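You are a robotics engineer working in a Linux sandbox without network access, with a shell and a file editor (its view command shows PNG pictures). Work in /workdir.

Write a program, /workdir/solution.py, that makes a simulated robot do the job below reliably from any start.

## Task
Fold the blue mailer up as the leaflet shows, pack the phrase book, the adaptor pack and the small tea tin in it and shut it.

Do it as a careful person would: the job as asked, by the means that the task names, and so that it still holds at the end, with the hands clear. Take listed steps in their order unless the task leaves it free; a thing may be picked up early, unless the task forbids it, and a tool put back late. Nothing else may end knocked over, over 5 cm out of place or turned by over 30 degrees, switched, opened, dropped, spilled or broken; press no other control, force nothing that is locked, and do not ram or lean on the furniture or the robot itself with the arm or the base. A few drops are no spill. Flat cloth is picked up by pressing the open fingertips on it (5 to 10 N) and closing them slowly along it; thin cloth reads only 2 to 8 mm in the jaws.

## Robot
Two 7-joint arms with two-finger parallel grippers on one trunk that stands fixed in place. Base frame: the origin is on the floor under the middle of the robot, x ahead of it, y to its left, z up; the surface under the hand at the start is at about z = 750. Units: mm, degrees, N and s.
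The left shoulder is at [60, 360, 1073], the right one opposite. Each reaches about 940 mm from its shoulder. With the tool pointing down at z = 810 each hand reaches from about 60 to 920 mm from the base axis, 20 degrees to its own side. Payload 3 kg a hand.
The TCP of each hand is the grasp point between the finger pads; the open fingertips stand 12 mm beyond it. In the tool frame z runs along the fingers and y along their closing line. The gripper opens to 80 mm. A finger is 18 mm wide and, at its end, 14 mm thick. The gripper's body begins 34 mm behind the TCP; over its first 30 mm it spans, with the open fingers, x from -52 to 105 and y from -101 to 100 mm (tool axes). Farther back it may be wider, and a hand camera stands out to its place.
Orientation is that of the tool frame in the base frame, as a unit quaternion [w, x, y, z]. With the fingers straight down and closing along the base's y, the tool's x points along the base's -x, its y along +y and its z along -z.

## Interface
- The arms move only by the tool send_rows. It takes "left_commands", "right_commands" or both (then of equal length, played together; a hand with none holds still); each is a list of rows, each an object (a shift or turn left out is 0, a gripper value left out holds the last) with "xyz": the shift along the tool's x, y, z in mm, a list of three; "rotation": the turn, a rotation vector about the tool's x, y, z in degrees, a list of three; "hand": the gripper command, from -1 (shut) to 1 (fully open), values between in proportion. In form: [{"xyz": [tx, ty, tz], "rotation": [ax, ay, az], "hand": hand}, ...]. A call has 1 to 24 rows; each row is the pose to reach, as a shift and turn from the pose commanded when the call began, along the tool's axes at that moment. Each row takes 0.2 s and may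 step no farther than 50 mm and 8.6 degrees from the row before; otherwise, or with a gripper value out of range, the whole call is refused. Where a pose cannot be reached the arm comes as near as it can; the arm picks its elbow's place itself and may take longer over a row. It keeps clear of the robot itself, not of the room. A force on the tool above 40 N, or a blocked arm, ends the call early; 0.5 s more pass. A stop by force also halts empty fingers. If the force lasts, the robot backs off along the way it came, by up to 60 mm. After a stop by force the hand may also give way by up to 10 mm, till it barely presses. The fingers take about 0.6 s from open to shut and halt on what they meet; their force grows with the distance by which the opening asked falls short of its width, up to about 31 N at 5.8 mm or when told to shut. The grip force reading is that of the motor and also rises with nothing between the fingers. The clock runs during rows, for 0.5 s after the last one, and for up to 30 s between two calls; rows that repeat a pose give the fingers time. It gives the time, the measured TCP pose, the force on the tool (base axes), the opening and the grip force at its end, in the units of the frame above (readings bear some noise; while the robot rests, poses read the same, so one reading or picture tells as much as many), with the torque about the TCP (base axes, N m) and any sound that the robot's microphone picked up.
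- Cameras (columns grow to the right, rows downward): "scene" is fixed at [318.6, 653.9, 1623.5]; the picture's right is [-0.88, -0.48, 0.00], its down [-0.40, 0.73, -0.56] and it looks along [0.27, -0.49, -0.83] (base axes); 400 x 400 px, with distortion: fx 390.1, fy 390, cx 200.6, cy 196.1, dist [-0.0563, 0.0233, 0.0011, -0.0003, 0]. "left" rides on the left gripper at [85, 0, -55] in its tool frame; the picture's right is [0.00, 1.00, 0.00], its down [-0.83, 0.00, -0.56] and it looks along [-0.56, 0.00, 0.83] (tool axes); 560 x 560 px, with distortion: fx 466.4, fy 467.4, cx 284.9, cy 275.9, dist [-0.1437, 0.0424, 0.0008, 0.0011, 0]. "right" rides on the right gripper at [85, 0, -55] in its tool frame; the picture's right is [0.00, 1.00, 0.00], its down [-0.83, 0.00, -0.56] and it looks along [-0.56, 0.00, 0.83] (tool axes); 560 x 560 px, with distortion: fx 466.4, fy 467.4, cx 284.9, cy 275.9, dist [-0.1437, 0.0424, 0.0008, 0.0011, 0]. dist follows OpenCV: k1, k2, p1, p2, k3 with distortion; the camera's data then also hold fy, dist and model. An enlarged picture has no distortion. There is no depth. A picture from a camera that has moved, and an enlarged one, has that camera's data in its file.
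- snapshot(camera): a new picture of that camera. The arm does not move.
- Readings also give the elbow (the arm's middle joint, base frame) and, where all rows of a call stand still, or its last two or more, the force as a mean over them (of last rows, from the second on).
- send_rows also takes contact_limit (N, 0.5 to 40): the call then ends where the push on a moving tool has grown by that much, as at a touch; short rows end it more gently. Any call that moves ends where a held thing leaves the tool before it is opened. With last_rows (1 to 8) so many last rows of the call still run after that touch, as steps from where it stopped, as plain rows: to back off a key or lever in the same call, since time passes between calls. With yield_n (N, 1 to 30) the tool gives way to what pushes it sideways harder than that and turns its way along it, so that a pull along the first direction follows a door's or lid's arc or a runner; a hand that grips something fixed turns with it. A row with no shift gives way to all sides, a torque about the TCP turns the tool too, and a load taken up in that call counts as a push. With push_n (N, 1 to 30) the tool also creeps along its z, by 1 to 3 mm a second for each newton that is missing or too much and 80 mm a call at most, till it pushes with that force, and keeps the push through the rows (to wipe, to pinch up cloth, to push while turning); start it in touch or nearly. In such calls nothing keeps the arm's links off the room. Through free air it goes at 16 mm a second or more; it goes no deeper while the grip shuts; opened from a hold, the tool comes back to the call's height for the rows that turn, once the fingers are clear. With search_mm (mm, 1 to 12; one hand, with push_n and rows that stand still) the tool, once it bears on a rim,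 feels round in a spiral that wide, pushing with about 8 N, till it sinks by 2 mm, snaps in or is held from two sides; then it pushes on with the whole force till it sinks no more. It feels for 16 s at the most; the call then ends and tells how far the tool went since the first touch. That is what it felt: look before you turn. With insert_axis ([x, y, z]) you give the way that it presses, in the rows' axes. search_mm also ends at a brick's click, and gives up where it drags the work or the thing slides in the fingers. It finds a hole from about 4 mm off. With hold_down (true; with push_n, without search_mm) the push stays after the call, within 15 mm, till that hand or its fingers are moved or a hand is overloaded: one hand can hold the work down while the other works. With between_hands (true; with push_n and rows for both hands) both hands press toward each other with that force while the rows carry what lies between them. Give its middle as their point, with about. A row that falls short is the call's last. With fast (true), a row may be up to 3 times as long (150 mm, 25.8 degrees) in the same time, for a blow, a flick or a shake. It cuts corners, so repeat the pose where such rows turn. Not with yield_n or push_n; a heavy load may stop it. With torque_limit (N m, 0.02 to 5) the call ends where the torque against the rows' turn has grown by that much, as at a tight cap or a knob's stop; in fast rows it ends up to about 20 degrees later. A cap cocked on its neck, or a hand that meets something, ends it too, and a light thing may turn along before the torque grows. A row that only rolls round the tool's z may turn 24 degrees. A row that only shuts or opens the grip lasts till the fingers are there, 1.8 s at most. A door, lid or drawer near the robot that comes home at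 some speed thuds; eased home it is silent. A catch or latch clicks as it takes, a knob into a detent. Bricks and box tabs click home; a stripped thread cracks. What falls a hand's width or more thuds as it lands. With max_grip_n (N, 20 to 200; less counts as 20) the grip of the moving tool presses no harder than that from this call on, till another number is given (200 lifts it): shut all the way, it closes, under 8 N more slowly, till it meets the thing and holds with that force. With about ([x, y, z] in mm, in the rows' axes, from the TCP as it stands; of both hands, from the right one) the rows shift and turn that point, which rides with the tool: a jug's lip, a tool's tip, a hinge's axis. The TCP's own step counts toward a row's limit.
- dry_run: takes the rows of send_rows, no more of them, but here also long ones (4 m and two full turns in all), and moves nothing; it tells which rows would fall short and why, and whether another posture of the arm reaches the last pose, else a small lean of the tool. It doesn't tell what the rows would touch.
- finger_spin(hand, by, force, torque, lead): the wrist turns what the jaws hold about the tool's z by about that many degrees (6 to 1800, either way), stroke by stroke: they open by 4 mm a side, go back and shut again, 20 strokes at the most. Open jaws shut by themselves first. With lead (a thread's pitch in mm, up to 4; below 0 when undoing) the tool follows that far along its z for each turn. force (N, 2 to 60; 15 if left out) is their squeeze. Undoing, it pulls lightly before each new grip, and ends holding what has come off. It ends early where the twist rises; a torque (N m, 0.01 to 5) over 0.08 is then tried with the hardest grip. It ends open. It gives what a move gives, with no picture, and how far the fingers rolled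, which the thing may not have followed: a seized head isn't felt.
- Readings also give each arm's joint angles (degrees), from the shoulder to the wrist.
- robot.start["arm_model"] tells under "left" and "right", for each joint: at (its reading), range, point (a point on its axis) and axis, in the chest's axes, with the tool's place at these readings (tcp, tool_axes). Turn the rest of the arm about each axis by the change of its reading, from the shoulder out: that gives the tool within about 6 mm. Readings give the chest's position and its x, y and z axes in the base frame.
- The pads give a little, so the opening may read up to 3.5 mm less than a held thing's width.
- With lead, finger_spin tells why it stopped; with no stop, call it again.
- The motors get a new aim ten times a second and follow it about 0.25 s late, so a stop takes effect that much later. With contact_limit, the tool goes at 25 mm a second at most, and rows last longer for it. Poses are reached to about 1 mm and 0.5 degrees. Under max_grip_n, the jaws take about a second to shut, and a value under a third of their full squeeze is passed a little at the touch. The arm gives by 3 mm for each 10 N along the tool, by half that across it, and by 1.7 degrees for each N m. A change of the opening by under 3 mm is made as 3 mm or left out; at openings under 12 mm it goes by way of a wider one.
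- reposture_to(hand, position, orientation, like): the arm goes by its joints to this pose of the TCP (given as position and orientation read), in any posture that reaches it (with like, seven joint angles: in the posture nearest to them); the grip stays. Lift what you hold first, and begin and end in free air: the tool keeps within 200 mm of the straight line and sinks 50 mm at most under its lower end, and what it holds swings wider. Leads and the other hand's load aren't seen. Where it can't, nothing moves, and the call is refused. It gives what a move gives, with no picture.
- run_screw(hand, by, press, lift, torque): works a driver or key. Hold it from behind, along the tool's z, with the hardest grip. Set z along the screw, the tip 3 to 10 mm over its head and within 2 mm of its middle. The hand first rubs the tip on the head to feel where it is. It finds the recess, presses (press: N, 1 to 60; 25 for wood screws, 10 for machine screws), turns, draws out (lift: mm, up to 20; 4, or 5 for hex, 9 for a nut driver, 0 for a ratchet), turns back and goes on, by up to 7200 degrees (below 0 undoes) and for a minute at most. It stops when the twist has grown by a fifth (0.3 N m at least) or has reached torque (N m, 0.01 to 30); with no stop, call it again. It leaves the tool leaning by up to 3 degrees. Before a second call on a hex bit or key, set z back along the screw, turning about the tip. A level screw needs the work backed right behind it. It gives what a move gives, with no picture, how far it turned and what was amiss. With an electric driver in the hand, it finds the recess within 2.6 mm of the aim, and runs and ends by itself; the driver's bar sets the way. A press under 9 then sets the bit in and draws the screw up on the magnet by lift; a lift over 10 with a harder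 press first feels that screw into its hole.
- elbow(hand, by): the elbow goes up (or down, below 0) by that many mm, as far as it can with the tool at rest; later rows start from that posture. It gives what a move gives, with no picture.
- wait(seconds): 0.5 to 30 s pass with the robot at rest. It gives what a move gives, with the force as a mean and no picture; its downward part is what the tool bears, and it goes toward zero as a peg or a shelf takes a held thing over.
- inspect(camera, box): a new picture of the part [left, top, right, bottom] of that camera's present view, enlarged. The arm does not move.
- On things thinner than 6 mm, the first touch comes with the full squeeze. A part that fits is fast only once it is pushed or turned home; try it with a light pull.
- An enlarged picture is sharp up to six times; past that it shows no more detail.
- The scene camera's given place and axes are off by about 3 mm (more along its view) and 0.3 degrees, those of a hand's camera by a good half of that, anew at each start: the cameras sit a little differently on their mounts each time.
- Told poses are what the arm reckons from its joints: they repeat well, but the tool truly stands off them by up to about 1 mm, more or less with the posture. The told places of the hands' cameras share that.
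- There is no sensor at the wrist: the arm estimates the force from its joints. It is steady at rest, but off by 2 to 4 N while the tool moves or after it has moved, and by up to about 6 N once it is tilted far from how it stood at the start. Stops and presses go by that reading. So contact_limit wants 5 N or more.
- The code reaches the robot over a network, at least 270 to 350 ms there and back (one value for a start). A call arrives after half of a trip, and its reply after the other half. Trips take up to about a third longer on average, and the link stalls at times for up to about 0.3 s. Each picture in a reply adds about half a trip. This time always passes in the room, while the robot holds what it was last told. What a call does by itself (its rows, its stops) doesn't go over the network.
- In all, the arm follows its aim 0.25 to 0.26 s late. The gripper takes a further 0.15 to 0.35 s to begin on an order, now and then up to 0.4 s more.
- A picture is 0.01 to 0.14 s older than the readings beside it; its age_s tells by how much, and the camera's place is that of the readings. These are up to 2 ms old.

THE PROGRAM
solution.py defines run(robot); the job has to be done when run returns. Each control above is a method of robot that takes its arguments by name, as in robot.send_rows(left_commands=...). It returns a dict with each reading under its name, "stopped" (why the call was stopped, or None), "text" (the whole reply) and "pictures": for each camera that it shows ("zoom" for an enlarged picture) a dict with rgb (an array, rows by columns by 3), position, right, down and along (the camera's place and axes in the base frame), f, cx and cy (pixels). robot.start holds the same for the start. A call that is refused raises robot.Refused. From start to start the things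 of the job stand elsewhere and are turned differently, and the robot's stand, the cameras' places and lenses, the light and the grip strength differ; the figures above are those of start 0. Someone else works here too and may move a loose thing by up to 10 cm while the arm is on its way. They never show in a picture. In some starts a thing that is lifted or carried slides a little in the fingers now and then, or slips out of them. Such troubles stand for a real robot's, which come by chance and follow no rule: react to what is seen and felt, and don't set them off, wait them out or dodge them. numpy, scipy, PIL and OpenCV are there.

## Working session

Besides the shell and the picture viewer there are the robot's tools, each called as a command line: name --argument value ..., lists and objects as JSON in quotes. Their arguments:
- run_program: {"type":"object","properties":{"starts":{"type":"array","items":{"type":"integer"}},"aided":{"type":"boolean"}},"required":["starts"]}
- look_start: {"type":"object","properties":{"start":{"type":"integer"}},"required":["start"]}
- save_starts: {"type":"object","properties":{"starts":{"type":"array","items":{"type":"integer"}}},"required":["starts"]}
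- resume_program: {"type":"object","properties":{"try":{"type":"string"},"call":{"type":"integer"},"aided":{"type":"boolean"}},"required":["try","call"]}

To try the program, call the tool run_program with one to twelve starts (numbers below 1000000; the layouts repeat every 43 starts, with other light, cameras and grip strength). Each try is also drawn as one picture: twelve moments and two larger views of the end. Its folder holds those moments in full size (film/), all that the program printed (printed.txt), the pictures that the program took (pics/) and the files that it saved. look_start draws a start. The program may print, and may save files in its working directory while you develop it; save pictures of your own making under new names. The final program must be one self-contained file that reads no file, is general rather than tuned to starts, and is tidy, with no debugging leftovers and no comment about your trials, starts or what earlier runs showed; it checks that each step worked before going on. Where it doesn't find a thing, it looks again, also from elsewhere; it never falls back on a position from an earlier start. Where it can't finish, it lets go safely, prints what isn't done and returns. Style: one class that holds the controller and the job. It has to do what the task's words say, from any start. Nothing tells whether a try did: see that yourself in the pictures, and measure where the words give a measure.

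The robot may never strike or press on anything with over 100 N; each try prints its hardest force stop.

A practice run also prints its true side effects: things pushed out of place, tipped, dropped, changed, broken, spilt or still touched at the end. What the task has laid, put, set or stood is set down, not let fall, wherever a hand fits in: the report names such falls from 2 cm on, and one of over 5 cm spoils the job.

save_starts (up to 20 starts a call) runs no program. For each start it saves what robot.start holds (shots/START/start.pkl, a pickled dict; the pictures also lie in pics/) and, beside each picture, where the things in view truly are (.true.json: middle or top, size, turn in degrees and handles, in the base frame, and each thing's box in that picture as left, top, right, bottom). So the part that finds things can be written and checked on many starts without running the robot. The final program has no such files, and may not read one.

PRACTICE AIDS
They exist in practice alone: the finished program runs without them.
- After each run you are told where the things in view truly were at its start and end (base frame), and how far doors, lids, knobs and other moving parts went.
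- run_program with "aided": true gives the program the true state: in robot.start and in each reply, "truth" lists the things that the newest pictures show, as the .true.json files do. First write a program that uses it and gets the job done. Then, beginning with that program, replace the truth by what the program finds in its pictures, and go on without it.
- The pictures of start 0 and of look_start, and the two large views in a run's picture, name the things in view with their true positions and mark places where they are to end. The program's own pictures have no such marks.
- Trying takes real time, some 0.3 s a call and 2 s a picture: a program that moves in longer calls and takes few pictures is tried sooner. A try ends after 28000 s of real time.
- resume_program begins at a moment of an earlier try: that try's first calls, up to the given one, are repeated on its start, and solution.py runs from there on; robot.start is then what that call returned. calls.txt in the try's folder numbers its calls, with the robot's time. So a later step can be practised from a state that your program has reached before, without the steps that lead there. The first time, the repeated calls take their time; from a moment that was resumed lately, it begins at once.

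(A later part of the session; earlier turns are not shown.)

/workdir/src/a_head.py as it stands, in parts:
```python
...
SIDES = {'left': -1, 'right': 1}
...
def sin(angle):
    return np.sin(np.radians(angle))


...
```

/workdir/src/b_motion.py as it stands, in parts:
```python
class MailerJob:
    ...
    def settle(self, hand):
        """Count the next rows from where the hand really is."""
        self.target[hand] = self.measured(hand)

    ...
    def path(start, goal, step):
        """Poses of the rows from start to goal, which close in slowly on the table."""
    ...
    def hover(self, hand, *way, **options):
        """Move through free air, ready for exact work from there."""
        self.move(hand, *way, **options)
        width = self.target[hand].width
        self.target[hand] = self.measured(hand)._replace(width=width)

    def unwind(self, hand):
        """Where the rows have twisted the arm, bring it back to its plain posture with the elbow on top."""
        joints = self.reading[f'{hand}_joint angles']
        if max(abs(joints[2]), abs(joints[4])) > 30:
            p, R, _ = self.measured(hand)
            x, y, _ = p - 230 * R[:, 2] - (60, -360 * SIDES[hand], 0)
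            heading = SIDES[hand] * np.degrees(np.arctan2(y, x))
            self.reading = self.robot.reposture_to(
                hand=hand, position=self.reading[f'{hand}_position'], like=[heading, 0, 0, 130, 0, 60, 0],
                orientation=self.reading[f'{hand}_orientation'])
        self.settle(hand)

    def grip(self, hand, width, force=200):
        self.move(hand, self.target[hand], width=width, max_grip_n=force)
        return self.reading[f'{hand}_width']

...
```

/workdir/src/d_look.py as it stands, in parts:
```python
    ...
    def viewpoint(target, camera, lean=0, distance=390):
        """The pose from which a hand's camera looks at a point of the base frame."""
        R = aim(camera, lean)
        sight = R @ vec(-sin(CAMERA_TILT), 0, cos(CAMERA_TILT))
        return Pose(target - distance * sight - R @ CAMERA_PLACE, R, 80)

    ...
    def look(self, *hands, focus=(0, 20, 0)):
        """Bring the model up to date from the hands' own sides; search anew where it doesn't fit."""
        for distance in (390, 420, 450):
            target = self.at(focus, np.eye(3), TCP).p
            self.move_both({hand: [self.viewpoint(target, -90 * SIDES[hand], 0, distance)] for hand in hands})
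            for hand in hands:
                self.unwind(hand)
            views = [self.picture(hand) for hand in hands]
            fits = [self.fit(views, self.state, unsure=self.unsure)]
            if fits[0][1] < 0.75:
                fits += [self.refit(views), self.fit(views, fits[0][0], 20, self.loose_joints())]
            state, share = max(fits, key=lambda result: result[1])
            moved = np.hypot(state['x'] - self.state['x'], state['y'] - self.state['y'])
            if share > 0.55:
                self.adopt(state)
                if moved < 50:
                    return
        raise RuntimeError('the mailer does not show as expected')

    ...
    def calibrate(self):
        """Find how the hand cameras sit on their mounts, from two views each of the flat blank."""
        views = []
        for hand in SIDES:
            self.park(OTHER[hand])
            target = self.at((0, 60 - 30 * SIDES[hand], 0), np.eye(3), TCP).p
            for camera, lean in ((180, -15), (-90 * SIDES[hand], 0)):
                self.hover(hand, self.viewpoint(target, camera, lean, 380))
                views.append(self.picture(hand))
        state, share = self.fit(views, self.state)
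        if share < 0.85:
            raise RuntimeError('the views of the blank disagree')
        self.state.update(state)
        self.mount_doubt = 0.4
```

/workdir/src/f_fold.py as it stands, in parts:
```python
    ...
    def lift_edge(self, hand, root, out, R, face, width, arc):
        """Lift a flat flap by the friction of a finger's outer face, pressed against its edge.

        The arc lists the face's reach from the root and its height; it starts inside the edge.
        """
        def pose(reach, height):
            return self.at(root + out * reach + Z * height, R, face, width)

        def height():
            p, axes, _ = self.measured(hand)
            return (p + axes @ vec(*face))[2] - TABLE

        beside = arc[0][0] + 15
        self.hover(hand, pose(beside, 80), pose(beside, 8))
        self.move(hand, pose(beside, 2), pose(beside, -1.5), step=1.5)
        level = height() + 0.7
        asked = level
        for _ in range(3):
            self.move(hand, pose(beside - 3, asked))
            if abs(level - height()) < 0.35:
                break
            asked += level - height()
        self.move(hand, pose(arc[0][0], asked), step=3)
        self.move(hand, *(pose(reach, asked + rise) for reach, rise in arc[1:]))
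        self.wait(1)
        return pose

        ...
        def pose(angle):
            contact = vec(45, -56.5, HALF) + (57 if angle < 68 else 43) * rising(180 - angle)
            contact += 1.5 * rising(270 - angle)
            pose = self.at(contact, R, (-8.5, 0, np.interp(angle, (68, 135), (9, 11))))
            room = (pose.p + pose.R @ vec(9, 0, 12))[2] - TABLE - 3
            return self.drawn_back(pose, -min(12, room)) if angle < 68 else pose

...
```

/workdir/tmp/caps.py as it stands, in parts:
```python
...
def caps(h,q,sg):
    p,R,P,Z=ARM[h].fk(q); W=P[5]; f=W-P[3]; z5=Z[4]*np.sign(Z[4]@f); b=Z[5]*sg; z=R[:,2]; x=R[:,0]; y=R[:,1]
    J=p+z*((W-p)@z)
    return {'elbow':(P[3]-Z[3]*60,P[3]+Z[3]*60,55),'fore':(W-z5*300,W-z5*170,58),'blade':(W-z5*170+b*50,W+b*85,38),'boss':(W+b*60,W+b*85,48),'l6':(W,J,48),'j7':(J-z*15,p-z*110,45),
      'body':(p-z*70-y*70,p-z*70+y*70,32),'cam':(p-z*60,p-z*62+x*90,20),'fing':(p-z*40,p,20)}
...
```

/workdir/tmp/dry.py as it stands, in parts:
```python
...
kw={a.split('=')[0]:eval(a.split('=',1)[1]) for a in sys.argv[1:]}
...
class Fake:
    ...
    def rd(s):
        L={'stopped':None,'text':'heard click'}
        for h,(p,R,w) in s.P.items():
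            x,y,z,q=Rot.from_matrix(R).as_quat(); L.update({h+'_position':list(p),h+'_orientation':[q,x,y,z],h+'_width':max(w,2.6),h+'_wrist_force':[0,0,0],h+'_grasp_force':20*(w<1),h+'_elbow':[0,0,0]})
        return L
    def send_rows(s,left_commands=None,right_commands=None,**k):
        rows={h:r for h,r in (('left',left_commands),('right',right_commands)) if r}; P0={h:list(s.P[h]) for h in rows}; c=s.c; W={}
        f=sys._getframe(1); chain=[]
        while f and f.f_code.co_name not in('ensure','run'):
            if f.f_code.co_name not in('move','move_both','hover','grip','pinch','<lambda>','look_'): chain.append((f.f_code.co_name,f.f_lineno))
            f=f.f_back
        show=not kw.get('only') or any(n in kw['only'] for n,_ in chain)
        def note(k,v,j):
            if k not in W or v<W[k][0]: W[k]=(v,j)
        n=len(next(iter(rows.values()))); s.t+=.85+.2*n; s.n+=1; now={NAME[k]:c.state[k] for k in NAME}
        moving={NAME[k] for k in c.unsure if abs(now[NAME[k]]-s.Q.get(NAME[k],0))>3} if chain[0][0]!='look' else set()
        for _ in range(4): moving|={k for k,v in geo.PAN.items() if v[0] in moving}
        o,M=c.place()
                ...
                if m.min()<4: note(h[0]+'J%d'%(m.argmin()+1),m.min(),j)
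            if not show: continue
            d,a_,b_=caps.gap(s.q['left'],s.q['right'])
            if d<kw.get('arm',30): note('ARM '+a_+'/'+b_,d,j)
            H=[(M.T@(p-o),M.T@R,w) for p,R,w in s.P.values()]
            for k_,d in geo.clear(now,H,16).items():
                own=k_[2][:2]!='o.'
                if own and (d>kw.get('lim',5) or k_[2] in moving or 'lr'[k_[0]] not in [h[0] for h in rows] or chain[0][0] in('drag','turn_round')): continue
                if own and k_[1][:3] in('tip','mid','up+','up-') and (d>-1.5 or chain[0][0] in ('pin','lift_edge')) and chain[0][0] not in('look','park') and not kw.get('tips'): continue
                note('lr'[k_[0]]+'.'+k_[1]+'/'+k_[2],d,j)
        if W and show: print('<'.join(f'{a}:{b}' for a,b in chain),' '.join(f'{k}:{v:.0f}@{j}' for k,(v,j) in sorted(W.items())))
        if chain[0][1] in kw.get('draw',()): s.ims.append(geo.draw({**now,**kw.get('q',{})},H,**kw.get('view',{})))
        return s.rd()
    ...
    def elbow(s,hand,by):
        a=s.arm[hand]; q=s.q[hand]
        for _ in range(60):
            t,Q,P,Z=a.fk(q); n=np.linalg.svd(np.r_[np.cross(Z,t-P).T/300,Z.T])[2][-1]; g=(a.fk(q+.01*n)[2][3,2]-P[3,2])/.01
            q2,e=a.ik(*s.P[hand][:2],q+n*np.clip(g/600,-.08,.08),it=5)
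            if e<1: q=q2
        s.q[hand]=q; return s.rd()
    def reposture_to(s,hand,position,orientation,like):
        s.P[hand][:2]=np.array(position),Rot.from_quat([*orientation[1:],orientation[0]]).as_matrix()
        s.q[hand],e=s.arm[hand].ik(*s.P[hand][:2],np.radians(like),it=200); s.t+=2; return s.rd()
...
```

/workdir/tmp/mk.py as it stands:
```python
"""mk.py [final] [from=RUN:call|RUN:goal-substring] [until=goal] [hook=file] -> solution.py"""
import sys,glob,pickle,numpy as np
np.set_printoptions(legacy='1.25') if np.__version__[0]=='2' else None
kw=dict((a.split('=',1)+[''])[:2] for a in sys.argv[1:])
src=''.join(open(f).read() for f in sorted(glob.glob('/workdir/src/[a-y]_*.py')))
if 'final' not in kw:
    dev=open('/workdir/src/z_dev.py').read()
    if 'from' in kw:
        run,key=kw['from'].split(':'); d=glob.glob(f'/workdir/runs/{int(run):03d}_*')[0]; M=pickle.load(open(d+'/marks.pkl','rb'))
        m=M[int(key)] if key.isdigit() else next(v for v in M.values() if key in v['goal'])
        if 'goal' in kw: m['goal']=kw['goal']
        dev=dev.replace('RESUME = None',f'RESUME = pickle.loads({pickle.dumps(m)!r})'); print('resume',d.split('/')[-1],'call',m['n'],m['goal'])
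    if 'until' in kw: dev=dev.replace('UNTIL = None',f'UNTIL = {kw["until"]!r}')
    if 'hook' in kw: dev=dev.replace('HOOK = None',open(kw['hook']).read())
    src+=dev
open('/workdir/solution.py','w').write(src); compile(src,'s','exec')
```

```bash
cd /workdir; cat > tmp/lg.sh <<'E'
#!/bin/bash
# lg.sh RUN [from] [to] [grep -v pattern]
f=$(ls -d /workdir/runs/$(printf %03d $1)_*${S}| head -1)/dev.txt
awk -v a=${2:-0} -v b=${3:-99999} '{ if ($1 ~ /^[0-9]+$/) n=$1; if (n>=a && n<=b) print }' $f | sed 's/<step:[0-9]*//; s/  */ /g' | grep -v -E "${4:-^[0-9]+ [0-9]+s (park|overhead|look):[0-9<a-z_:]+ [LR]}" | uniq | cut -c1-${W:-170}
E
chmod +x tmp/lg.sh; tmp/lg.sh 73
```

```text
## find the blank after call 0 21,5,6,113,-1,62,27 -0,-22,3,153,1,50,1
 FIT 3 l share 0.98 3.2,0.0,-0.4 (0.1s)
## bring the blank to the work place after call 5 12,20,1,80,8,113,14 23,-21,1,149,0,52,-65
6 12s drag:630 L16 e1,-0,-0 F-1,0,-0 w30.0 g0 | -3,-0,0,0,0 
7 14s drag:631 L6 e-1,1,3 F-2,-1,7 w29.6 g0 | -2,0,1,0,0 
8 20s drag:638 L21 e-1,-0,-0 F-1,-0,-0 w30.0 g0 | 3,4,1,-1,0 
 FIT 11 l share 0.98 0.4,0.8,-0.4 (0.1s)
 FIT 11 l share 0.98 0.5,0.7,-0.3 (0.1s)
## bring the blank to the work place after call 11 -6,8,22,101,7,105,16 24,-21,1,149,1,52,-66
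12 29s drag:630 L16 e-0,-0,-0 F-1,1,-0 w30.0 g0 | -0,-1,1,0,0 
13 32s drag:630 R12 e-1,1,1 F-0,-1,-0 w30.0 g0 | -0,-1,1,0,0 
14 35s drag:631 L7 e-0,0,3 F-2,-2,7 w29.2 g0 R7 e-0,0,3 F1,-1,8 w29.8 g0 | -0,-1,0,0,0 
15 40s drag:638 L20 e0,0,-0 F-0,2,-2 w30.0 g0 R20 e-0,-0,-0 F-1,1,-1 w30.0 g0 | -1,1,1,-8,0 
18 50s unwind:269<overhead:513 reposture_to -33,11,51,101,3,104,20 > -1,8,16,101,7,104,16 | -1,1,1,-8,0 
 FIT 19 l share 0.95 -0.3,0.2,0.5 (0.1s)
 FIT 19 l share 0.95 -0.4,0.1,0.5 (0.1s)
## bring the blank to the work place after call 19 -1,8,16,101,7,104,16 15,-21,10,149,5,52,-69
20 55s drag:630 L16 e0,1,-0 F1,1,-0 w30.0 g0 | 0,-0,1,-1,0 
21 58s drag:630 R12 e-1,-1,-1 F1,0,-0 w30.2 g0 | 0,-0,1,-1,0 
22 60s drag:631 L6 e0,-0,3 F-1,1,7 w29.4 g0 R6 e0,1,4 F-0,-1,7 w30.2 g0 | 0,-0,1,-1,0 
23 63s drag:638 L11 e-1,0,-0 F1,1,-1 w30.0 g0 R11 e0,-1,-0 F-2,1,-1 w30.2 g0 | -2,0,1,-6,0 
 FIT 26 l share 0.97 -0.2,0.2,-0.4 (0.1s)
 FIT 26 l share 0.97 -0.2,0.1,-0.4 (0.1s)
## bring the blank to the work place after call 26 -9,8,25,101,6,105,17 11,-22,14,149,6,52,-70
27 75s drag:630 L16 e1,-2,-1 F0,1,-0 w30.0 g0 | 0,-0,1,0,0 
28 78s drag:630 R12 e-1,-0,-1 F-1,0,0 w30.2 g0 | 0,-0,1,0,0 
29 80s drag:631 L6 e-0,0,3 F-2,4,8 w29.4 g0 R6 e-0,1,4 F-1,-0,8 w30.0 g0 | 0,-0,1,0,0 
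30 83s drag:638 L7 e-1,-0,-0 F0,2,-1 w30.0 g0 R7 e-1,-0,-1 F1,1,-0 w30.2 g0 | -1,0,1,-2,0 
 FIT 33 l share 0.97 -0.4,0.6,0.0 (0.1s)
 FIT 33 l share 0.97 -0.4,0.7,0.0 (0.1s)
## check the cameras after call 33 -8,8,24,101,6,105,16 8,-22,16,149,8,52,-71
35 93s calibrate:586 L4 e-1,-0,-0 F-0,1,-0 w80.0 g0 | 0,-1,1,-0,0 
37 97s calibrate:586 L12 e1,-0,0 F1,1,0 w80.0 g0 | 0,-1,1,-0,0 
40 102s calibrate:586 R12 e0,-0,2 F-0,-1,-1 w80.0 g0 | 0,-1,1,-0,0 
42 106s calibrate:586 R12 e0,1,0 F1,1,0 w80.0 g0 | 0,-1,1,-0,0 
 FIT 43 llrr share 0.92 -0.9,0.4,0.1 (0.4s)
## lift the front wall after call 43 -16,-14,-18,142,-6,52,-120 12,22,41,105,-16,60,-31
44 111s pin:653<lift_front:755 L11 e0,-1,-1 F1,2,0 w30.0 g0 | 1,-0,1,-0,0 
45 113s pin:655<lift_front:755 L4 e-0,-1,-1 F1,1,0 w30.0 g0 | 1,-0,1,-0,0 
46 115s pin:657<lift_front:755 L7 e1,0,4 F-3,-1,13 w29.2 g0 | 1,-0,0,-0,0 
47 116s pin:660<lift_front:755 L1 e1,0,6 F-4,-1,19 w29.0 g0 | 1,-0,0,-0,0 
48 118s look:526<pin:661 lF-4,-1,20 R1 e-0,-0,-0 F2,2,-1 w80.0 g0 | 1,-0,0,-0,0 
49 119s unwind:269<look:528 reposture_to lF-3,-1,20 10,18,42,108,-14,59,-32 > 18,17,33,108,-10,58,-35 | 1,-0,0,-0,0 
 FIT 50 r share 0.94 -1.5,0.2,0.1 (0.1s)
51 122s lift_edge:740<lift_front:757 lF-4,-1,19 R16 e19,34,181 F0,1,0 w73.0 g0 | 1,-0,0,-0,0 right hand out of reach, approached as far as the arm can: row 5 (row 5: the 
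52 123s let_go:602<back_off:1119 L1 e0,0,0 F-3,-1,19 w29.0 g0 | 1,-0,0,-0,0 
53 124s let_go:605<back_off:1119 L4 e-0,0,-5 F1,1,-1 w30.0 g0 | 1,2,0,-0,0 
54 126s back_off:1121 L3 e1,0,-0 F1,2,-1 w30.0 g0 | 1,2,0,-0,0 
56 130s let_go:602<back_off:1119 R1 e-0,0,-0 F0,1,-0 w73.0 g0 | 1,2,0,-0,0 
57 132s let_go:605<back_off:1119 R4 e-0,1,-0 F1,0,-0 w73.0 g0 | 1,2,0,-0,0 
58 133s back_off:1121 R1 e-0,0,-0 F1,0,-0 w73.0 g0 | 1,2,0,-0,0 
61 140s unwind:269<overhead:513 reposture_to -22,9,40,101,4,105,18 > -0,7,16,101,7,105,16 | 1,2,0,-0,0 
 FIT 62 l share 0.97 0.6,1.6,0.0 (0.1s)
## lift the front wall after call 62 -0,7,16,101,7,105,16 12,-21,12,148,6,53,-70
63 145s pin:653<lift_front:755 L13 e0,1,-0 F1,1,0 w30.0 g0 | -1,-2,0,-0,0 
64 146s pin:655<lift_front:755 L4 e0,-0,0 F-1,2,1 w30.0 g0 | -1,-2,0,-0,0 
65 149s pin:657<lift_front:755 L7 e-0,0,4 F-4,1,12 w29.0 g0 | -1,-2,0,-0,0 
66 150s pin:660<lift_front:755 L1 e-0,0,6 F-6,0,21 w28.4 g0 | -1,-2,0,-0,0 
67 152s look:526<pin:661 lF-5,-1,20 R8 e-0,0,0 F0,0,0 w80.0 g0 | 0,-2,0,-0,0 
 FIT 68 r share 0.94 -1.8,0.2,0.0 (0.1s)
69 155s lift_edge:740<lift_front:757 lF-6,0,20 R16 e18,33,171 F-0,1,1 w73.0 g0 | 2,-0,0,-0,0 right hand out of reach, approached as far as the arm can: row 6 (row 6: the 
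70 156s let_go:602<back_off:1119 L1 e0,0,0 F-6,0,20 w28.4 g0 | 2,-0,0,-0,0 
71 158s let_go:605<back_off:1119 L4 e0,1,-7 F1,1,-0 w30.0 g0 | 3,2,1,-0,0 
72 159s back_off:1121 L3 e-0,-1,0 F1,2,-1 w30.0 g0 | 3,2,1,-0,0 
74 163s let_go:602<back_off:1119 R1 e-0,0,0 F1,0,-1 w73.0 g0 | 3,2,1,-0,0 
75 165s let_go:605<back_off:1119 R4 e0,-0,-0 F-0,1,-1 w73.0 g0 | 3,2,1,-0,0 
76 166s back_off:1121 R1 e-0,0,0 F-0,1,-1 w73.0 g0 | 3,2,1,-0,0 
 FIT 79 l share 0.97 0.2,1.9,-0.1 (0.1s)
## lift the front wall after call 79 -7,8,22,101,6,105,16 18,-21,6,149,3,52,-67
80 176s pin:653<lift_front:755 L13 e0,-1,-0 F1,1,-0 w30.0 g0 | -0,-2,1,0,0 
81 178s pin:655<lift_front:755 L4 e1,-2,-1 F2,2,-1 w30.0 g0 | -0,-2,1,0,0 
82 181s pin:657<lift_front:755 L7 e-0,0,4 F-2,0,9 w29.6 g0 | -0,-2,0,0,0 
83 182s pin:660<lift_front:755 L2 e0,0,8 F-5,-1,21 w28.8 g0 | -0,-2,0,0,0 
84 184s look:526<pin:661 lF-4,-3,22 R8 e0,0,0 F-0,0,-1 w80.0 g0 | -0,-2,0,0,0 
 FIT 85 r share 0.94 -1.1,0.2,-0.1 (0.1s)
86 187s lift_edge:740<lift_front:757 lF-4,2,21 R16 e19,36,181 F0,-0,-0 w73.0 g0 | 1,-0,0,0,0 right hand out of reach, approached as far as the arm can: row 5 (row 5: the 
87 188s let_go:602<back_off:1119 L1 e0,0,0 F-4,1,21 w28.8 g0 | 1,-0,0,0,0 
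88 190s let_go:605<back_off:1119 L4 e0,0,-7 F0,2,0 w30.0 g0 | 2,2,1,0,0 
89 191s back_off:1121 L3 e-1,0,0 F0,1,-1 w30.0 g0 | 2,2,1,0,0 
91 195s let_go:602<back_off:1119 R1 e0,-0,0 F1,2,0 w73.0 g0 | 2,2,1,0,0 
92 197s let_go:605<back_off:1119 R4 e0,-1,-0 F2,0,-1 w73.0 g0 | 2,2,1,0,0 
93 198s back_off:1121 R1 e0,0,0 F1,0,-1 w73.0 g0 | 2,2,1,0,0 
96 207s unwind:269<overhead:513 reposture_to -16,8,32,101,5,105,17 > -1,8,16,101,6,105,15 | 2,2,1,0,0 
 FIT 97 l share 0.97 0.2,1.9,-0.1 (0.1s)
## lift the front wall after call 97 -1,8,16,101,6,105,15 22,-21,2,148,1,52,-66
98 212s pin:653<lift_front:755 L14 e-0,-1,-0 F0,1,-0 w29.8 g0 | -0,-2,1,0,0 
99 214s pin:655<lift_front:755 L4 e-0,-2,-0 F1,1,0 w29.8 g0 | -0,-2,1,0,0 
100 216s pin:657<lift_front:755 L7 e0,1,4 F-2,2,11 w29.0 g0 | -0,-2,0,0,0 
101 217s pin:660<lift_front:755 L2 e1,1,7 F-5,1,21 w28.0 g0 | -0,-2,0,0,0 
102 220s look:526<pin:661 lF-5,-0,21 R8 e-1,1,1 F-0,-1,-1 w80.0 g0 | -0,-2,0,0,0 
 FIT 103 r share 0.94 -1.2,0.4,-0.1 (0.1s)
104 223s lift_edge:740<lift_front:757 lF-5,1,21 R16 e18,33,174 F0,0,0 w73.0 g0 | 1,-0,0,0,0 right hand out of reach, approached as far as the arm can: row 6 (row 6: the a
105 224s let_go:602<back_off:1119 L1 e0,0,0 F-5,1,21 w28.2 g0 | 1,-0,0,0,0 
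106 225s let_go:605<back_off:1119 L4 e-0,1,-8 F1,2,-0 w29.8 g0 | 2,2,1,0,0 
107 227s back_off:1121 L3 e-0,0,0 F1,1,-0 w29.8 g0 | 2,2,1,0,0 
109 231s let_go:602<back_off:1119 R1 e-0,0,0 F1,0,-0 w73.0 g0 | 2,2,1,0,0 
110 232s let_go:605<back_off:1119 R4 e-1,0,-1 F0,1,-0 w73.0 g0 | 2,2,1,0,0 
111 233s back_off:1121 R1 e-0,-0,0 F0,0,-0 w73.0 g0 | 2,2,1,0,0 
```

```bash
cd /workdir; grep "^51 " runs/073_start27/dev.txt | cut -c100-400; cat tmp/caps.py; python - <<'E'
import pickle,numpy as np
T=pickle.load(open('runs/073_start27/track.pkl','rb'))
for t in T:
    if t['n'] in (49,51,69): r=t['reading']; print(t['n'],[np.round(r[k]).tolist() for k in ('left_joint angles','left_elbow','left_position','right_joint angles','right_elbow','right_position')])
E
sed -n 1,22p tmp/st.py
```

```text
t hand out of reach, approached as far as the arm can: row 5 (row 5: the arm would meet the other arm; short by 7.0 mm and 3.0 degrees)
import sys,pickle; sys.path.insert(0,'/workdir/tmp')
import numpy as np, kin
from scipy.spatial.transform import Rotation as Rot
st=pickle.load(open('/workdir/shots/18/start.pkl','rb')); ARM={h:kin.Arm(st,h) for h in ('left','right')}
def caps(h,q,sg):
    p,R,P,Z=ARM[h].fk(q); W=P[5]; f=W-P[3]; z5=Z[4]*np.sign(Z[4]@f); b=Z[5]*sg; z=R[:,2]; x=R[:,0]; y=R[:,1]
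    J=p+z*((W-p)@z)
    return {'elbow':(P[3]-Z[3]*60,P[3]+Z[3]*60,55),'fore':(W-z5*300,W-z5*170,58),'blade':(W-z5*170+b*50,W+b*85,38),'boss':(W+b*60,W+b*85,48),'l6':(W,J,48),'j7':(J-z*15,p-z*110,45),
      'body':(p-z*70-y*70,p-z*70+y*70,32),'cam':(p-z*60,p-z*62+x*90,20),'fing':(p-z*40,p,20)}
def seg(a,b,c,d):
    t=np.linspace(0,1,15)[:,None]; return np.linalg.norm((a+(b-a)*t)[:,None]-(c+(d-c)*t)[None],axis=2).min()
def gap(ql,qr,sl=-1,sr=1):
    A=caps('left',ql,sl); B=caps('right',qr,sr)
    return min((seg(*a[:2],*b[:2])-a[2]-b[2],k,j) for k,a in A.items() for j,b in B.items())
if __name__=='__main__':
    D=pickle.load(open('/workdir/runs/066_start18/probe.pkl','rb'))
    for sl,sr in ((1,1),(1,-1),(-1,1),(-1,-1)):
        g=[(gap(np.radians(o['left_joint angles']),np.radians(o['right_joint angles']),sl,sr),'meet' in o['text']) for o in D]
        print(sl,sr,'meet:',['%.0f %s/%s'%a for a,m in g if m],'free:',['%.0f %s/%s'%a for a,m in sorted(g) if not m][:7])
        print('   060',gap(np.radians([31,11,-8,157,70,14,-132]),np.radians([44,20,2,130,10,11,6]),sl,sr))
49 [[-10.0, 20.0, 26.0, 150.0, 44.0, 21.0, -122.0], [243.0, 356.0, 1344.0], [418.0, 224.0, 769.0], [18.0, 17.0, 33.0, 108.0, -10.0, 58.0, -35.0], [196.0, -270.0, 1356.0], [470.0, 97.0, 1018.0]]
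51 [[-10.0, 20.0, 26.0, 150.0, 44.0, 21.0, -122.0], [243.0, 356.0, 1344.0], [419.0, 225.0, 769.0], [22.0, 17.0, 27.0, 117.0, -11.0, 48.0, 0.0], [199.0, -265.0, 1353.0], [459.0, 76.0, 952.0]]
69 [[3.0, 19.0, 13.0, 149.0, 51.0, 25.0, -127.0], [237.0, 331.0, 1346.0], [420.0, 228.0, 769.0], [28.0, 17.0, 20.0, 117.0, -9.0, 47.0, 4.0], [195.0, -255.0, 1351.0], [458.0, 76.0, 942.0]]
def front(c):
    h='right'; g='left'; X=-10
    Rl=c.tool(180,0,1.5); F=(0,46.5,12)
    c.hold(g,X-15,12,c.tool(90,22,10),only=True); c.go(h,c.at(X-15,-122,80,Rl,F),c.at(X-15,-122,15,Rl,F),w=64)
    c.hold(g,X-15,12,c.tool(90,22,10),top=12); c.truth(); c.snap('scene')
    c.go(h,c.at(X-15,-120,.6,Rl,F),step=4); d=6
    c.go(h,c.at(X-15,-113.5+d,.6,Rl,F),step=3,tag='push')
    arc=lambda a,r=57-d: c.at(X-15,-56.5-r*cos(a),.6+r*sin(a)+min(a/10,1)*1.5,Rl,F)
    c.go(h,*[arc(b) for b in np.linspace(0,60,16)[1:]],tag='a60'); c.wait(h,1)
    p,R,w=c.P[h]; c.go(h,(p+c.M@A(0,-10,10),R),(p+c.M@A(0,-40,20),R),tag='off'); c.truth(); c.expect(fw=28,skip='fw')
    R=c.tool(-90,22,0); u=R[:,2]
    def push(a):
        r=57 if a<68 else 43
        p,_,_=c.at(45,-56.5-r*cos(a)-1.5*sin(a),1.45+r*sin(a)-1.5*cos(a),R,(-8.5,0,np.interp(a,(68,135),(9,11))))
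        return (p+u*(min(12,(p+R@A(9,0,12))[2]-753) if a<68 else 0),R)
    c.go(h,(push(22)[0]+c.M@A(0,-15,25),R),(push(22)[0]+c.M@A(0,-10,0),R),w=0)
    for a0,a1 in ((22,45),(50,90),(95,137)): c.go(h,*[push(b) for b in np.linspace(a0,a1,7)],tag='p%d'%a1)
    c.wait(h,4)
    c.go(h,*[push(b) for b in np.linspace(130,70,5)],c.at(45,-120,100,R),tag='rel'); c.expect(fw=81,skip='')
    c.go(g,c.at(X,12,80,c.tool(90,22,10)),c.at(0,200,200,c.tool(180)))
D=lambda a:A(cos(a),sin(a))
def back1(c):
```

```bash
cd /workdir; python - <<'E'
import pickle,numpy as np,sys
sys.path.insert(0,'tmp'); import caps
T=pickle.load(open('runs/073_start27/track.pkl','rb'))
for t in T:
    r=t['reading']
    if t['n'] in (48,49,51,69,86,104): print(t['n'],caps.gap(np.radians(r['left_joint angles']),np.radians(r['right_joint angles'])))
r=[t for t in T if t['n']==51][0]['reading']
for h,sg in(('left',-1),('right',1)):
    print(h,{k:(np.round(a).tolist(),np.round(b).tolist(),c) for k,(a,b,c) in caps.caps(h,np.radians(r[h+'_joint angles']),sg).items()})
E
ls runs/073_start27/film | head -20
```

```text
48 (np.float64(39.80876083177348), 'boss', 'fing')
49 (np.float64(39.5545306429146), 'boss', 'fing')
51 (np.float64(-1.3075556274107498), 'boss', 'body')
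69 (np.float64(-3.06410779643943), 'boss', 'body')
86 (np.float64(-1.1947695543428978), 'boss', 'body')
104 (np.float64(-3.256031963272349), 'boss', 'body')
left {'elbow': ([228.0, 298.0, 1353.0], [258.0, 413.0, 1334.0], 55), 'fore': ([334.0, 322.0, 1278.0], [354.0, 297.0, 1152.0], 58), 'blade': ([378.0, 254.0, 1164.0], [420.0, 192.0, 1007.0], 38), 'boss': ([408.0, 213.0, 1001.0], [420.0, 192.0, 1007.0], 48), 'l6': ([379.0, 264.0, 987.0], [455.0, 299.0, 958.0], 48), 'j7': ([458.0, 304.0, 972.0], [438.0, 264.0, 870.0], 45), 'body': ([362.0, 257.0, 843.0], [500.0, 242.0, 823.0], 32), 'cam': ([429.0, 246.0, 824.0], [433.0, 330.0, 792.0], 20), 'fing': ([426.0, 239.0, 806.0], [419.0, 224.0, 769.0], 20)}
right {'elbow': ([243.0, -305.0, 1345.0], [155.0, -225.0, 1361.0], 55), 'fore': ([278.0, -178.0, 1358.0], [334.0, -99.0, 1271.0], 58), 'blade': ([293.0, -70.0, 1271.0], [338.0, 54.0, 1158.0], 38), 'boss': ([359.0, 39.0, 1158.0], [338.0, 54.0, 1158.0], 48), 'l6': ([408.0, 5.0, 1159.0], [458.0, 77.0, 1159.0], 48), 'j7': ([458.0, 77.0, 1174.0], [459.0, 77.0, 1061.0], 45), 'body': ([516.0, 36.0, 1022.0], [402.0, 117.0, 1021.0], 32), 'cam': ([459.0, 76.0, 1011.0], [407.0, 3.0, 1014.0], 20), 'fing': ([459.0, 76.0, 991.0], [460.0, 76.0, 951.0], 20)}
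00_0s.png
01_20s.png
02_40s.png
03_55s.png
04_75s.png
05_91s.png
06_111s.png
07_132s.png
08_158s.png
09_178s.png
10_212s.png
11_237s.png
```

```bash
cd /workdir; python - <<'E'
p='src/b_motion.py'; s=open(p).read()
a=s.index("        joints = self.reading[f'{hand}_joint angles']"); b=s.index("    def grip(self, hand")
s=s[:a]+'''        if max(map(abs, self.reading[f'{hand}_joint angles'][2:5:2])) > 70:
            self.reading = self.robot.reposture_to(
                hand=hand, position=self.reading[f'{hand}_position'],
                orientation=self.reading[f'{hand}_orientation'], like=[20, 0, 0, 130, 0, 60, 0])
        if abs(self.reading[f'{hand}_joint angles'][2]) > 20:
            self.reading = self.robot.elbow(hand=hand, by=300)
        self.settle(hand)

'''+s[b:]
open(p,'w').write(s)
p='src/d_look.py'; s=open(p).read()
s=s.replace("[self.viewpoint(target, -90 * SIDES[hand], 0, distance)]","[self.viewpoint(target, -90 * SIDES[hand], 10, distance)]")
s=s.replace("((180, -15), (-90 * SIDES[hand], 0))","((180, -15), (-90 * SIDES[hand], 10))")
s=s.replace("for distance in (390, 420, 450):","for distance in (410, 440, 470):")
open(p,'w').write(s)
p='src/f_fold.py'; s=open(p).read()
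s=s.replace("self.hover(hand, pose(beside, 80), pose(beside, 8))","self.hover(hand, pose(beside + 30, 110), pose(beside, 40), pose(beside, 8))")
open(p,'w').write(s)
p='tmp/dry.py'; s=open(p).read()
s=s.replace("h+'_elbow':[0,0,0]})","h+'_elbow':[0,0,0],h+'_joint angles':np.degrees(s.q[h]).tolist()})")
s=s.replace("if f.f_code.co_name not in('move','move_both'","if f.f_code.co_name not in('<listcomp>','move','move_both'")
s=s.replace("        if W and show:","        if kw.get('j') and show and n>kw['j']: W['q'+' '.join(','.join('%.0f'%v for v in np.degrees(s.q[h])) for h in s.q)]=(0,0)\n        if W and show:")
s=s.replace("if own and k_[1][:3] in('tip','mid','up+','up-') and (d>-1.5 or chain[0][0] in ('pin','lift_edge'))","if own and k_[1][:3] in('tip','mid','up+','up-') and (d>-5.5 or chain[0][0] in ('pin','lift_edge','let_go'))")
open(p,'w').write(s)
E
python tmp/dry.py X=465 arm=25 lim=2 2>&1 | cut -c1-200 | head -50
```

```text
lift_edge:748<lift_front:755 ARM boss/l6:7@14 l.block/o.body:15@14
lift_front:757 ARM boss/j7:19@0
look:524<lift_front:758 ARM boss/body:21@1
fold_front:775 ARM boss/boss:-9@23
fold_front:775 ARM boss/boss:-18@3
fold_front:777 ARM boss/boss:-15@0
pull_back_wall:811 l.body/table:-0@3
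pull_back_wall:812 l.body/table:-0@0 l.tip-/tf:-7@0
fold_back:838 l.tip+/o.block:16@21
set_walls:854 l.block/l:-1@10
set_walls:856 ARM fing/fing:23@17
hold_back_wall:697<roll_side:922 r.block/rlw:-10@5
hold_back_wall:698<roll_side:922 r.block/rlw:-10@0
hold_back_wall:699<roll_side:922 r.block/rlw:-7@0 r.tip-/rbe:-6@3 r.up-/rbe:-8@5
roll_side:960 l.body/lfe:0@7
let_go:600<clamp_against:870<fold_ear:877 r.block/rlw:-11@0
let_go:602<clamp_against:870<fold_ear:877 r.block/rlw:-11@0
let_go:603<clamp_against:870<fold_ear:877 r.block/rlw:-8@0
fold_ear:900 r.block/l:0@0 r.block/rlw:2@0
roll_side:960 r.body/rfe:1@7
roll_wing:992 ARM blade/boss:15@19 r.block/tf:-0@19 r.body/tf:-6@19
roll_wing:994 r.block/tf:1@0
roll_wing:992 l.block/tf:-1@19 l.body/tf:-6@19
roll_wing:994 l.block/tf:1@0
roll_tuck:1026 lJ5:1@3
look:524<roll_tuck:1027 lJ5:0@4 lJ6:0@6 lREACH:-247@7
set_wings:1059 lJ7:0@17 lREACH:-12@17
set_wings:1061 lJ7:3@0
shut:1096 ARM blade/body:-63@10 ARM boss/body:-47@12
shut:1099 ARM boss/body:-45@0
shut:1101 ARM blade/l6:-6@5 ARM boss/body:-33@0
shut:1101 ARM blade/l6:13@0 ARM boss/body:18@1
The mailer is folded, packed and shut.
time 671 calls 258
```

```bash
cd /workdir; python tmp/dry.py X=465 arm=25 lim=2 j=5 "only=('lift_front','fold_front')" 2>&1 | cut -c1-200 | head -16; sed -i 's/for _ in range(60):/for _ in range(60):/' tmp/dry.py; grep -n "def elbow" -A7 tmp/dry.py
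```

```text
pin:651<lift_front:753 q3,-4,12,155,40,40,-110 15,11,31,122,2,41,-46:0@0
pin:655<lift_front:753 q3,19,14,150,54,24,-126 15,11,31,122,2,41,-46:0@0
lift_edge:738<lift_front:755 q3,22,15,149,55,23,-128 35,33,11,124,-16,26,58:0@0
lift_edge:739<lift_front:755 q3,22,15,149,55,23,-128 36,34,10,123,-15,25,58:0@0
lift_edge:748<lift_front:755 ARM boss/l6:7@14 l.block/o.body:15@14 q3,22,15,149,55,23,-128 39,31,10,119,-11,33,57:0@0
lift_front:757 ARM boss/j7:19@0
look:524<lift_front:758 ARM boss/body:21@1 q3,22,15,149,55,23,-128 20,5,23,125,8,44,-52:0@0
fold_front:773 q3,22,15,149,55,23,-128 21,38,22,118,17,13,-69:0@0
fold_front:775 ARM boss/boss:-9@23 q3,22,15,149,55,23,-128 33,43,17,105,15,17,-60:0@0
fold_front:775 ARM boss/boss:-18@3
fold_front:777 ARM boss/boss:-15@0 q3,22,15,149,55,23,-128 22,29,22,119,19,20,-67:0@0
The mailer is folded, packed and shut.
time 671 calls 258
54:    def elbow(s,hand,by):
55-        a=s.arm[hand]; q=s.q[hand]
56-        for _ in range(60):
57-            t,Q,P,Z=a.fk(q); n=np.linalg.svd(np.r_[np.cross(Z,t-P).T/300,Z.T])[2][-1]; g=(a.fk(q+.01*n)[2][3,2]-P[3,2])/.01
58-            q2,e=a.ik(*s.P[hand][:2],q+n*np.clip(g/600,-.08,.08),it=5)
59-            if e<1: q=q2
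60-        s.q[hand]=q; return s.rd()
61-    def reposture_to(s,hand,position,orientation,like):
```

```bash
cd /workdir; python tmp/mk.py from=73:43 until="turn the mailer"
```

```text
resume 073_start27 call 43 lift the front wall
```

resume_program --try "073_start27" --call 43 --aided true

```text
start 27: the program ran to its end; ended at 292 s after 82 calls; force stops 0; side effects: none; picture: runs/074_start27/film.png
truly, at the start (base frame, mm): blue mailer middle [538.0, -7.0, 751.0], turned -91.0 degrees; phrase book middle [520.0, -345.0, 762.0], turned 121.0 degrees; blue mailer inside top [542.0, -7.0, 753.0], turned -91.0 degrees; adaptor pack middle [604.0, -299.0, 763.0], turned 114.0 degrees; small tea tin middle [676.0, -260.0, 762.0], turned 118.0 degrees; gift tray middle [589.0, -308.0, 754.0], turned 118.0 degrees; blue mailer right inner wall middle [533.0, -194.0, 751.0], turned to 0.0 degrees (shut 90.0, open 0.0); blue mailer left outer wall middle [541.0, 115.0, 751.0], turned to -0.0 degrees (shut 90.0, open 0.0); blue mailer right wall top middle [534.0, -162.0, 751.0], turned to 0.0 degrees (shut 90.0, open 0.0); blue mailer left back ear middle [625.0, 105.0, 751.0], turned to 0.0 degrees (shut 90.0, open 0.0); blue mailer left wall top middle [541.0, 147.0, 751.0], turned to 0.0 degrees (shut 90.0, open 0.0); blue mailer left inner wall middle [542.0, 179.0, 751.0], turned to 0.0 degrees (shut 90.0, open 0.0); blue mailer right front ear middle [451.0, -120.0, 751.0], turned to -0.0 degrees (shut 90.0, open 0.0); blue mailer left front ear middle [456.0, 110.0, 751.0], turned to -0.0 degrees (shut 90.0, open 0.0); blue mailer right outer wall middle [535.0, -130.0, 751.0], turned to -0.0 degrees (shut 90.0, open 0.0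); blue mailer back wall middle [623.0, -10.0, 751.0], turned to -0.0 degrees (shut 90.0, open 0.0)
truly, at the end (base frame, mm): blue mailer middle [473.0, 217.0, 751.0], turned -2.0 degrees; phrase book middle [520.0, -345.0, 762.0], turned 121.0 degrees; blue mailer inside top [473.0, 221.0, 753.0], turned -2.0 degrees; adaptor pack middle [604.0, -299.0, 763.0], turned 114.0 degrees; small tea tin middle [676.0, -260.0, 762.0], turned 118.0 degrees; blue mailer tuck flap middle [478.0, 339.0, 931.0], turned to -14.6 degrees (shut 90.0, open 0.0); blue mailer lid middle [477.0, 303.0, 860.0], turned to -14.9 degrees (shut 90.0, open 0.0); blue mailer front wall middle [471.0, 159.0, 780.0], turned to 85.1 degrees (shut 90.0, open 0.0); blue mailer left lid wing middle [373.0, 307.0, 861.0], turned to 0.1 degrees (shut 90.0, open 0.0); blue mailer right lid wing middle [580.0, 299.0, 861.0], turned to 0.1 degrees (shut 90.0, open 0.0); blue mailer right front ear middle [586.0, 154.0, 779.0], turned to -0.8 degrees (shut 90.0, open 0.0); blue mailer left front ear middle [356.0, 163.0, 779.0], turned to -0.8 degrees (shut 90.0, open 0.0); blue mailer back wall middle [476.0, 278.0, 780.0], turned to 82.4 degrees (shut 90.0, open 0.0); blue mailer right outer wall middle [596.0, 213.0, 752.0], turned to 0.0 degrees (shut 90.0, open 0.0); blue mailer left outer wall middle [351.0, 222.0, 752.0], turned to 0.0 degrees (shut 90.0, open 0.0); blue mailer right back ear middle [590.0, 276.0, 779.0], turned to -7.1 degrees (shut 90.0, open 0.0)
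truly, parts that move: blue mailer right inner wall turns from 90 (shut) to 0 (open) degrees: 0 at the start, 0 to 0 on the way, 0 at the end; blue mailer left outer wall turns from 90 (shut) to 0 (open) degrees: -0 at the start, -0 to -0 on the way, 0 at the end; blue mailer right wall top turns from 90 (shut) to 0 (open) degrees: 0 at the start, 0 to 0 on the way, 0 at the end; blue mailer left back ear turns from 90 (shut) to 0 (open) degrees: 0 at the start, -19.1 to 0 on the way, -7.1 at the end; blue mailer left wall top turns from 90 (shut) to 0 (open) degrees: 0 at the start, 0 to 0 on the way, -0 at the end; blue mailer left inner wall turns from 90 (shut) to 0 (open) degrees: 0 at the start, 0 to 0 on the way, 0 at the end; blue mailer right front ear turns from 90 (shut) to 0 (open) degrees: -0 at the start, -14.3 to 0.1 on the way, -0.8 at the end; blue mailer left front ear turns from 90 (shut) to 0 (open) degrees: -0 at the start, -14.3 to -0 on the way, -0.8 at the end
calls 125 time 290.2
```

```bash
cd /workdir; W=150 tmp/lg.sh 74 0 999 "^[0-9]+ [0-9]+s (park|overhead|look|let_go|back_off|pin):[^|]*\|[^a-z]*( [a-z]+=[-0-9]+)* *$" | head -70
```

```text
## lift the front wall after call 43 -16,-15,-18,142,-6,52,-120 12,22,41,105,-16,59,-31
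49 120s unwind:269<look:526 elbow lF-4,-1,19 -2,8,45,124,2,44,-49 > -2,8,45,124,2,44,-49 | 1,-0,0,-0,0 
 FIT 50 r share 0.97 -1.7,0.1,0.1 (0.1s)
51 125s lift_edge:738<lift_front:755 lF-4,-1,19 R17 e0,-1,0 F-0,1,-0 w65.0 g0 | 2,-0,0,-0,0 
52 128s lift_edge:739<lift_front:755 lF-4,-1,19 R8 e0,0,2 F-1,-2,5 w64.8 g0 | 2,-0,0,-0,0 
53 129s lift_edge:743<lift_front:755 lF-4,-2,19 R1 e-0,0,-0 F0,1,0 w65.0 g0 | 2,-0,0,-0,0 
54 130s lift_edge:747<lift_front:755 lF-1,2,17 R4 e1,-3,0 F-1,-11,2 w63.4 g0 | 3,3,0,-0,0 
55 134s lift_edge:748<lift_front:755 lF-0,4,16 R15 e1,-2,2 F-1,-10,7 w63.4 g0 | 3,4,0,-0,0 fw=55
56 136s wait:282<lift_edge:749 wait lF-0,4,16 rF-1,-9,7 | 3,4,0,-0,0 fw=55
57 138s lift_front:757 lF1,5,14 R4 e0,0,-0 F1,1,-1 w65.0 g0 | 3,4,0,-0,0 fw=27
59 142s unwind:269<look:526 elbow lF0,5,17 1,8,43,124,3,44,-49 > 1,8,43,124,3,44,-49 | 3,4,0,-0,0 fw=27
 FIT 60 r share 0.97 -1.1,0.7,0.0 fw=27/27 (0.1s)
## fold the front wall after call 60 -10,20,26,150,43,21,-121 1,8,43,124,3,44,-49
61 145s fold_front:773 lF-0,4,18 R7 e-1,-1,-1 F-1,-0,0 w0.0 g23 | 1,-1,0,-0,0 fw=27
62 151s fold_front:775 lF-0,5,17 R24 e1,-0,1 F-0,-4,0 w0.0 g22 | 1,-1,0,-0,0 fw=119
63 153s fold_front:775 lF0,5,16 R4 e1,-1,2 F-2,-7,2 w0.0 g23 | 1,-1,0,-0,0 fw=136 lfe=-3 rfe=-3
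64 156s wait:282<fold_front:776 wait lF0,5,16 rF-1,-6,2 | 1,-1,0,-0,0 fw=137 lfe=-5 rfe=-5
65 159s fold_front:777 lF-0,6,18 R7 e0,0,-0 F1,1,-2 w0.0 g23 | 1,-1,0,-0,0 fw=78
67 162s unwind:269<look:526 elbow lF1,6,17 -1,8,45,123,2,44,-48 > -1,8,45,123,2,44,-48 | 1,-1,0,-0,0 fw=78
 FIT 68 r share 0.96 -0.7,1.2,0.2 fw=78/78 (0.1s)
## lift the lid after call 68 -10,20,26,150,43,21,-121 -1,8,45,123,2,44,-48
71 168s pin_for_back:783<lift_lid:788 L8 e-0,0,0 F1,2,-1 w80.0 g0 | 2,-1,1,-0,0 fw=78
 FIT 77 l share 0.95 -1.1,-0.7,0.2 (0.1s)
78 182s lift_edge:738<lift_lid:794 L17 e1,-1,1 F-0,2,-1 w0.0 g22 rF-3,-5,21 | 1,1,0,-0,0 fw=78
79 185s lift_edge:739<lift_lid:794 L8 e0,1,1 F-0,2,4 w0.0 g23 rF-2,-5,21 | 1,1,0,-0,0 fw=78
80 186s lift_edge:743<lift_lid:794 L1 e-0,1,-1 F-0,1,1 w0.0 g22 rF-2,-5,21 | 1,1,0,-0,0 fw=78
81 187s lift_edge:743<lift_lid:794 L1 e-0,1,-1 F0,1,1 w0.0 g23 rF-3,-5,22 | 1,1,0,-0,0 fw=78
82 188s lift_edge:747<lift_lid:794 L4 e0,2,-0 F-2,6,1 w0.0 g23 rF-2,-5,21 | 1,1,0,-0,0 fw=78
83 193s lift_edge:748<lift_lid:794 L19 e-0,2,1 F-2,6,3 w0.0 g22 rF-2,-5,21 | 1,1,0,-0,0 fw=78 bw=3 l=43 tf=7
84 195s wait:282<lift_edge:749 wait lF-2,6,3 rF-2,-5,22 | 1,1,0,-0,0 fw=78 bw=3 l=43 tf=7
85 198s lift_lid:796 L8 e-0,1,-0 F-0,2,-1 w0.0 g22 rF-2,-5,21 | 1,1,0,-0,0 fw=78
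 FIT 87 l share 0.95 -0.9,-0.3,0.2 l=19/19 (0.1s)
## pull the back wall up after call 87 -26,-8,-1,138,10,56,-123 34,53,20,92,-36,27,-11
88 205s pull_back_wall:810 L14 e0,-1,-0 F1,1,-0 w36.6 g0 rF-2,-5,22 | 1,0,0,-0,0 fw=78 l=19
89 207s pull_back_wall:811 L4 e-0,0,-1 F1,1,1 w36.6 g0 rF-3,-6,22 | 1,0,0,-0,0 fw=78 l=19
90 208s grip:273<pinch:278 L1 e-0,-3,0 F2,-3,2 w3.2 g29 rF-1,-3,20 | 2,1,0,-0,0 fw=78 l=11 tf=31
91 211s pull_back_wall:814 L10 e0,-1,-1 F2,-2,-8 w2.8 g29 rF-1,0,19 | 2,2,1,-0,0 fw=78 bw=30 l=23 tf=-19
92 214s pull_back_wall:815 L12 e0,0,-1 F-0,4,-8 w3.0 g29 rF-0,1,19 | 2,2,1,-0,0 fw=78 bw=76 l=18 tf=-33
93 217s wait:282<pull_back_wall:816 wait lF0,4,-8 rF-0,1,19 | 2,2,1,-0,0 fw=78 bw=76 l=18 tf=-33
94 219s pull_back_wall:817 L6 e1,-0,0 F2,-1,-4 w2.8 g29 rF-0,1,19 | 2,3,0,-0,0 fw=78 bw=45 l=16 tf=-16
95 221s grip:273<pull_back_wall:818 L1 e0,-0,-1 F1,2,-0 w23.8 g0 rF-0,2,19 | 2,3,0,-0,0 fw=78 bw=41 l=17 tf=-15
96 223s pull_back_wall:819 L2 e1,-1,-1 F1,1,-1 w23.8 g0 rF-0,1,19 | 2,3,0,-0,0 fw=78 bw=36 l=18 tf=-15
 FIT 98 l share 0.94 -1.8,-0.7,0.2 fw=76/78 bw=37/36 l=17/18 tf=-5/-15 (0.1s)
## fold the back wall after call 98 -27,-8,1,138,11,55,-123 35,53,20,92,-36,27,-11
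 FIT 104 l share 0.93 -2.2,-0.5,0.1 fw=76/78 tf=-4/-15 (0.1s)
105 238s fold_back:835 L7 e-0,-1,1 F0,1,-0 w0.0 g23 rF0,-4,17 | 2,1,0,-0,0 fw=78 bw=36 l=18 tf=-15
106 241s fold_back:837 L12 e-0,-0,-1 F2,2,-1 w0.0 g22 rF0,-3,17 | 2,1,0,-0,0 fw=78 bw=58 l=24
107 246s fold_back:838 L22 e0,5,5 F-5,13,14 w0.0 g23 rF-0,-5,17 | 2,1,0,-0,0 fw=78 bw=131 l=-37
108 250s wait:282<fold_back:839 wait lF-2,12,13 rF-0,-5,17 | 2,1,0,-0,0 fw=78 bw=132 l=-39
109 253s fold_back:840 L7 e0,-1,0 F1,1,-1 w0.0 g23 rF0,-4,17 | 2,1,0,-0,0 fw=78 bw=75 l=-14 tf=-15
110 256s fold_back:841 L7 e0,-1,-1 F1,-1,-0 w0.0 g22 rF-0,-3,18 | 2,1,0,-0,0 fw=78 bw=70 l=-14 tf=-15
114 264s unwind:269<look:526 elbow 5,16,44,116,-6,46,-39 > 34,12,13,116,6,46,-47 | 1,0,0,-0,0 fw=78 bw=70 l=-14 tf=-15
 FIT 116 lr share 0.93 -0.9,0.1,-0.1 bw=69/70 l=-12/-14 tf=-14/-15 (0.3s)
## stand both walls upright after call 116 -28,-14,9,144,14,54,-118 34,12,13,116,6,46,-47
117 267s set_walls:853 R6 e-1,-0,0 F-1,0,0 w0.0 g23 | 1,-0,0,0,0 fw=78 bw=70 tf=-15
118 270s set_walls:854 L11 e-1,0,-1 F0,1,-1 w0.0 g21 | 2,-2,1,0,0 fw=78 bw=72 l=-13 tf=-15
119 275s set_walls:856 L19 e1,5,6 F-2,12,15 w0.0 g21 R19 e1,-3,4 F-5,-11,8 w0.0 g23 | 3,3,0,0,0 fw=141 bw=142 l=-26 tf=-15 lfe=-7 lbe=-8 rfe=-7 rbe=-8
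120 284s wait:282<set_walls:857 wait lF0,10,10 rF-4,-9,5 | 3,3,0,0,0 fw=143 bw=145 l=-32 tf=-15 lfe=-14 lbe=-19 rfe=-14 rbe=-19
121 286s set_walls:858 L6 e-0,1,1 F-0,1,-1 w0.0 g20 R6 e0,1,0 F-0,1,-1 w0.0 g23 | 2,2,0,0,0 fw=85 bw=92 l=-15 tf=-15 lbe=-7 rbe=-7
122 288s set_walls:859 L8 e1,0,1 F1,0,-1 w0.0 g19 R8 e0,-1,-0 F-1,1,-1 w0.0 g23 | 2,1,0,0,0 fw=85 bw=82 l=-15 tf=-15
 FIT 125 lr share 0.89 -1.3,1.2,-0.0 fw=85/85 bw=81/82 l=-12/-15 lbe=0/-7 rbe=0/-7 (0.3s)
```

```bash
cd /workdir; python - <<'E'
p='src/b_motion.py'; s=open(p).read()
s=s.replace('''        if abs(self.reading[f'{hand}_joint angles'][2]) > 20:
''','''        if abs(sin(self.reading[f'{hand}_joint angles'][1:3]).prod()) > 0.12:
''')
open(p,'w').write(s)
E
python tmp/mk.py from=74:125 until="set the wings"
cat > tmp/lg.sh <<'E'
#!/bin/bash
# lg.sh RUN [from] [to]   (env S=start suffix, W=width, ALL=1, K=keep regex)
f=$(ls -d /workdir/runs/$(printf %03d $1)_*${S}| head -1)/dev.txt
awk -v a=${2:-0} -v b=${3:-99999} -v all=${ALL:-0} -v k="${K:-.}" '{ if ($1 ~ /^[0-9]+$/) n=$1; if (n<a || n>b) next; if ($0 ~ /STOP|short by|REFUSED|heard|^##/) {print; next}; if (!all && $3 ~ /^(park|overhead|look|let_go|back_off|pin|unwind|wait|calibrate)[:_]/) next; if ($0 ~ k) print }' $f | sed 's/<step:[0-9]*//; s/  */ /g; s/-0,/0,/g; s/,-0 /,0 /g; s/ ([0-9.]*s)$//; s/stopped in //; s/ (the readings are.*//; s/ out of reach, approached as far as the arm can//' | uniq | cut -c1-${W:-170}
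E
```

```text
resume 074_start27 call 125 turn the mailer
```

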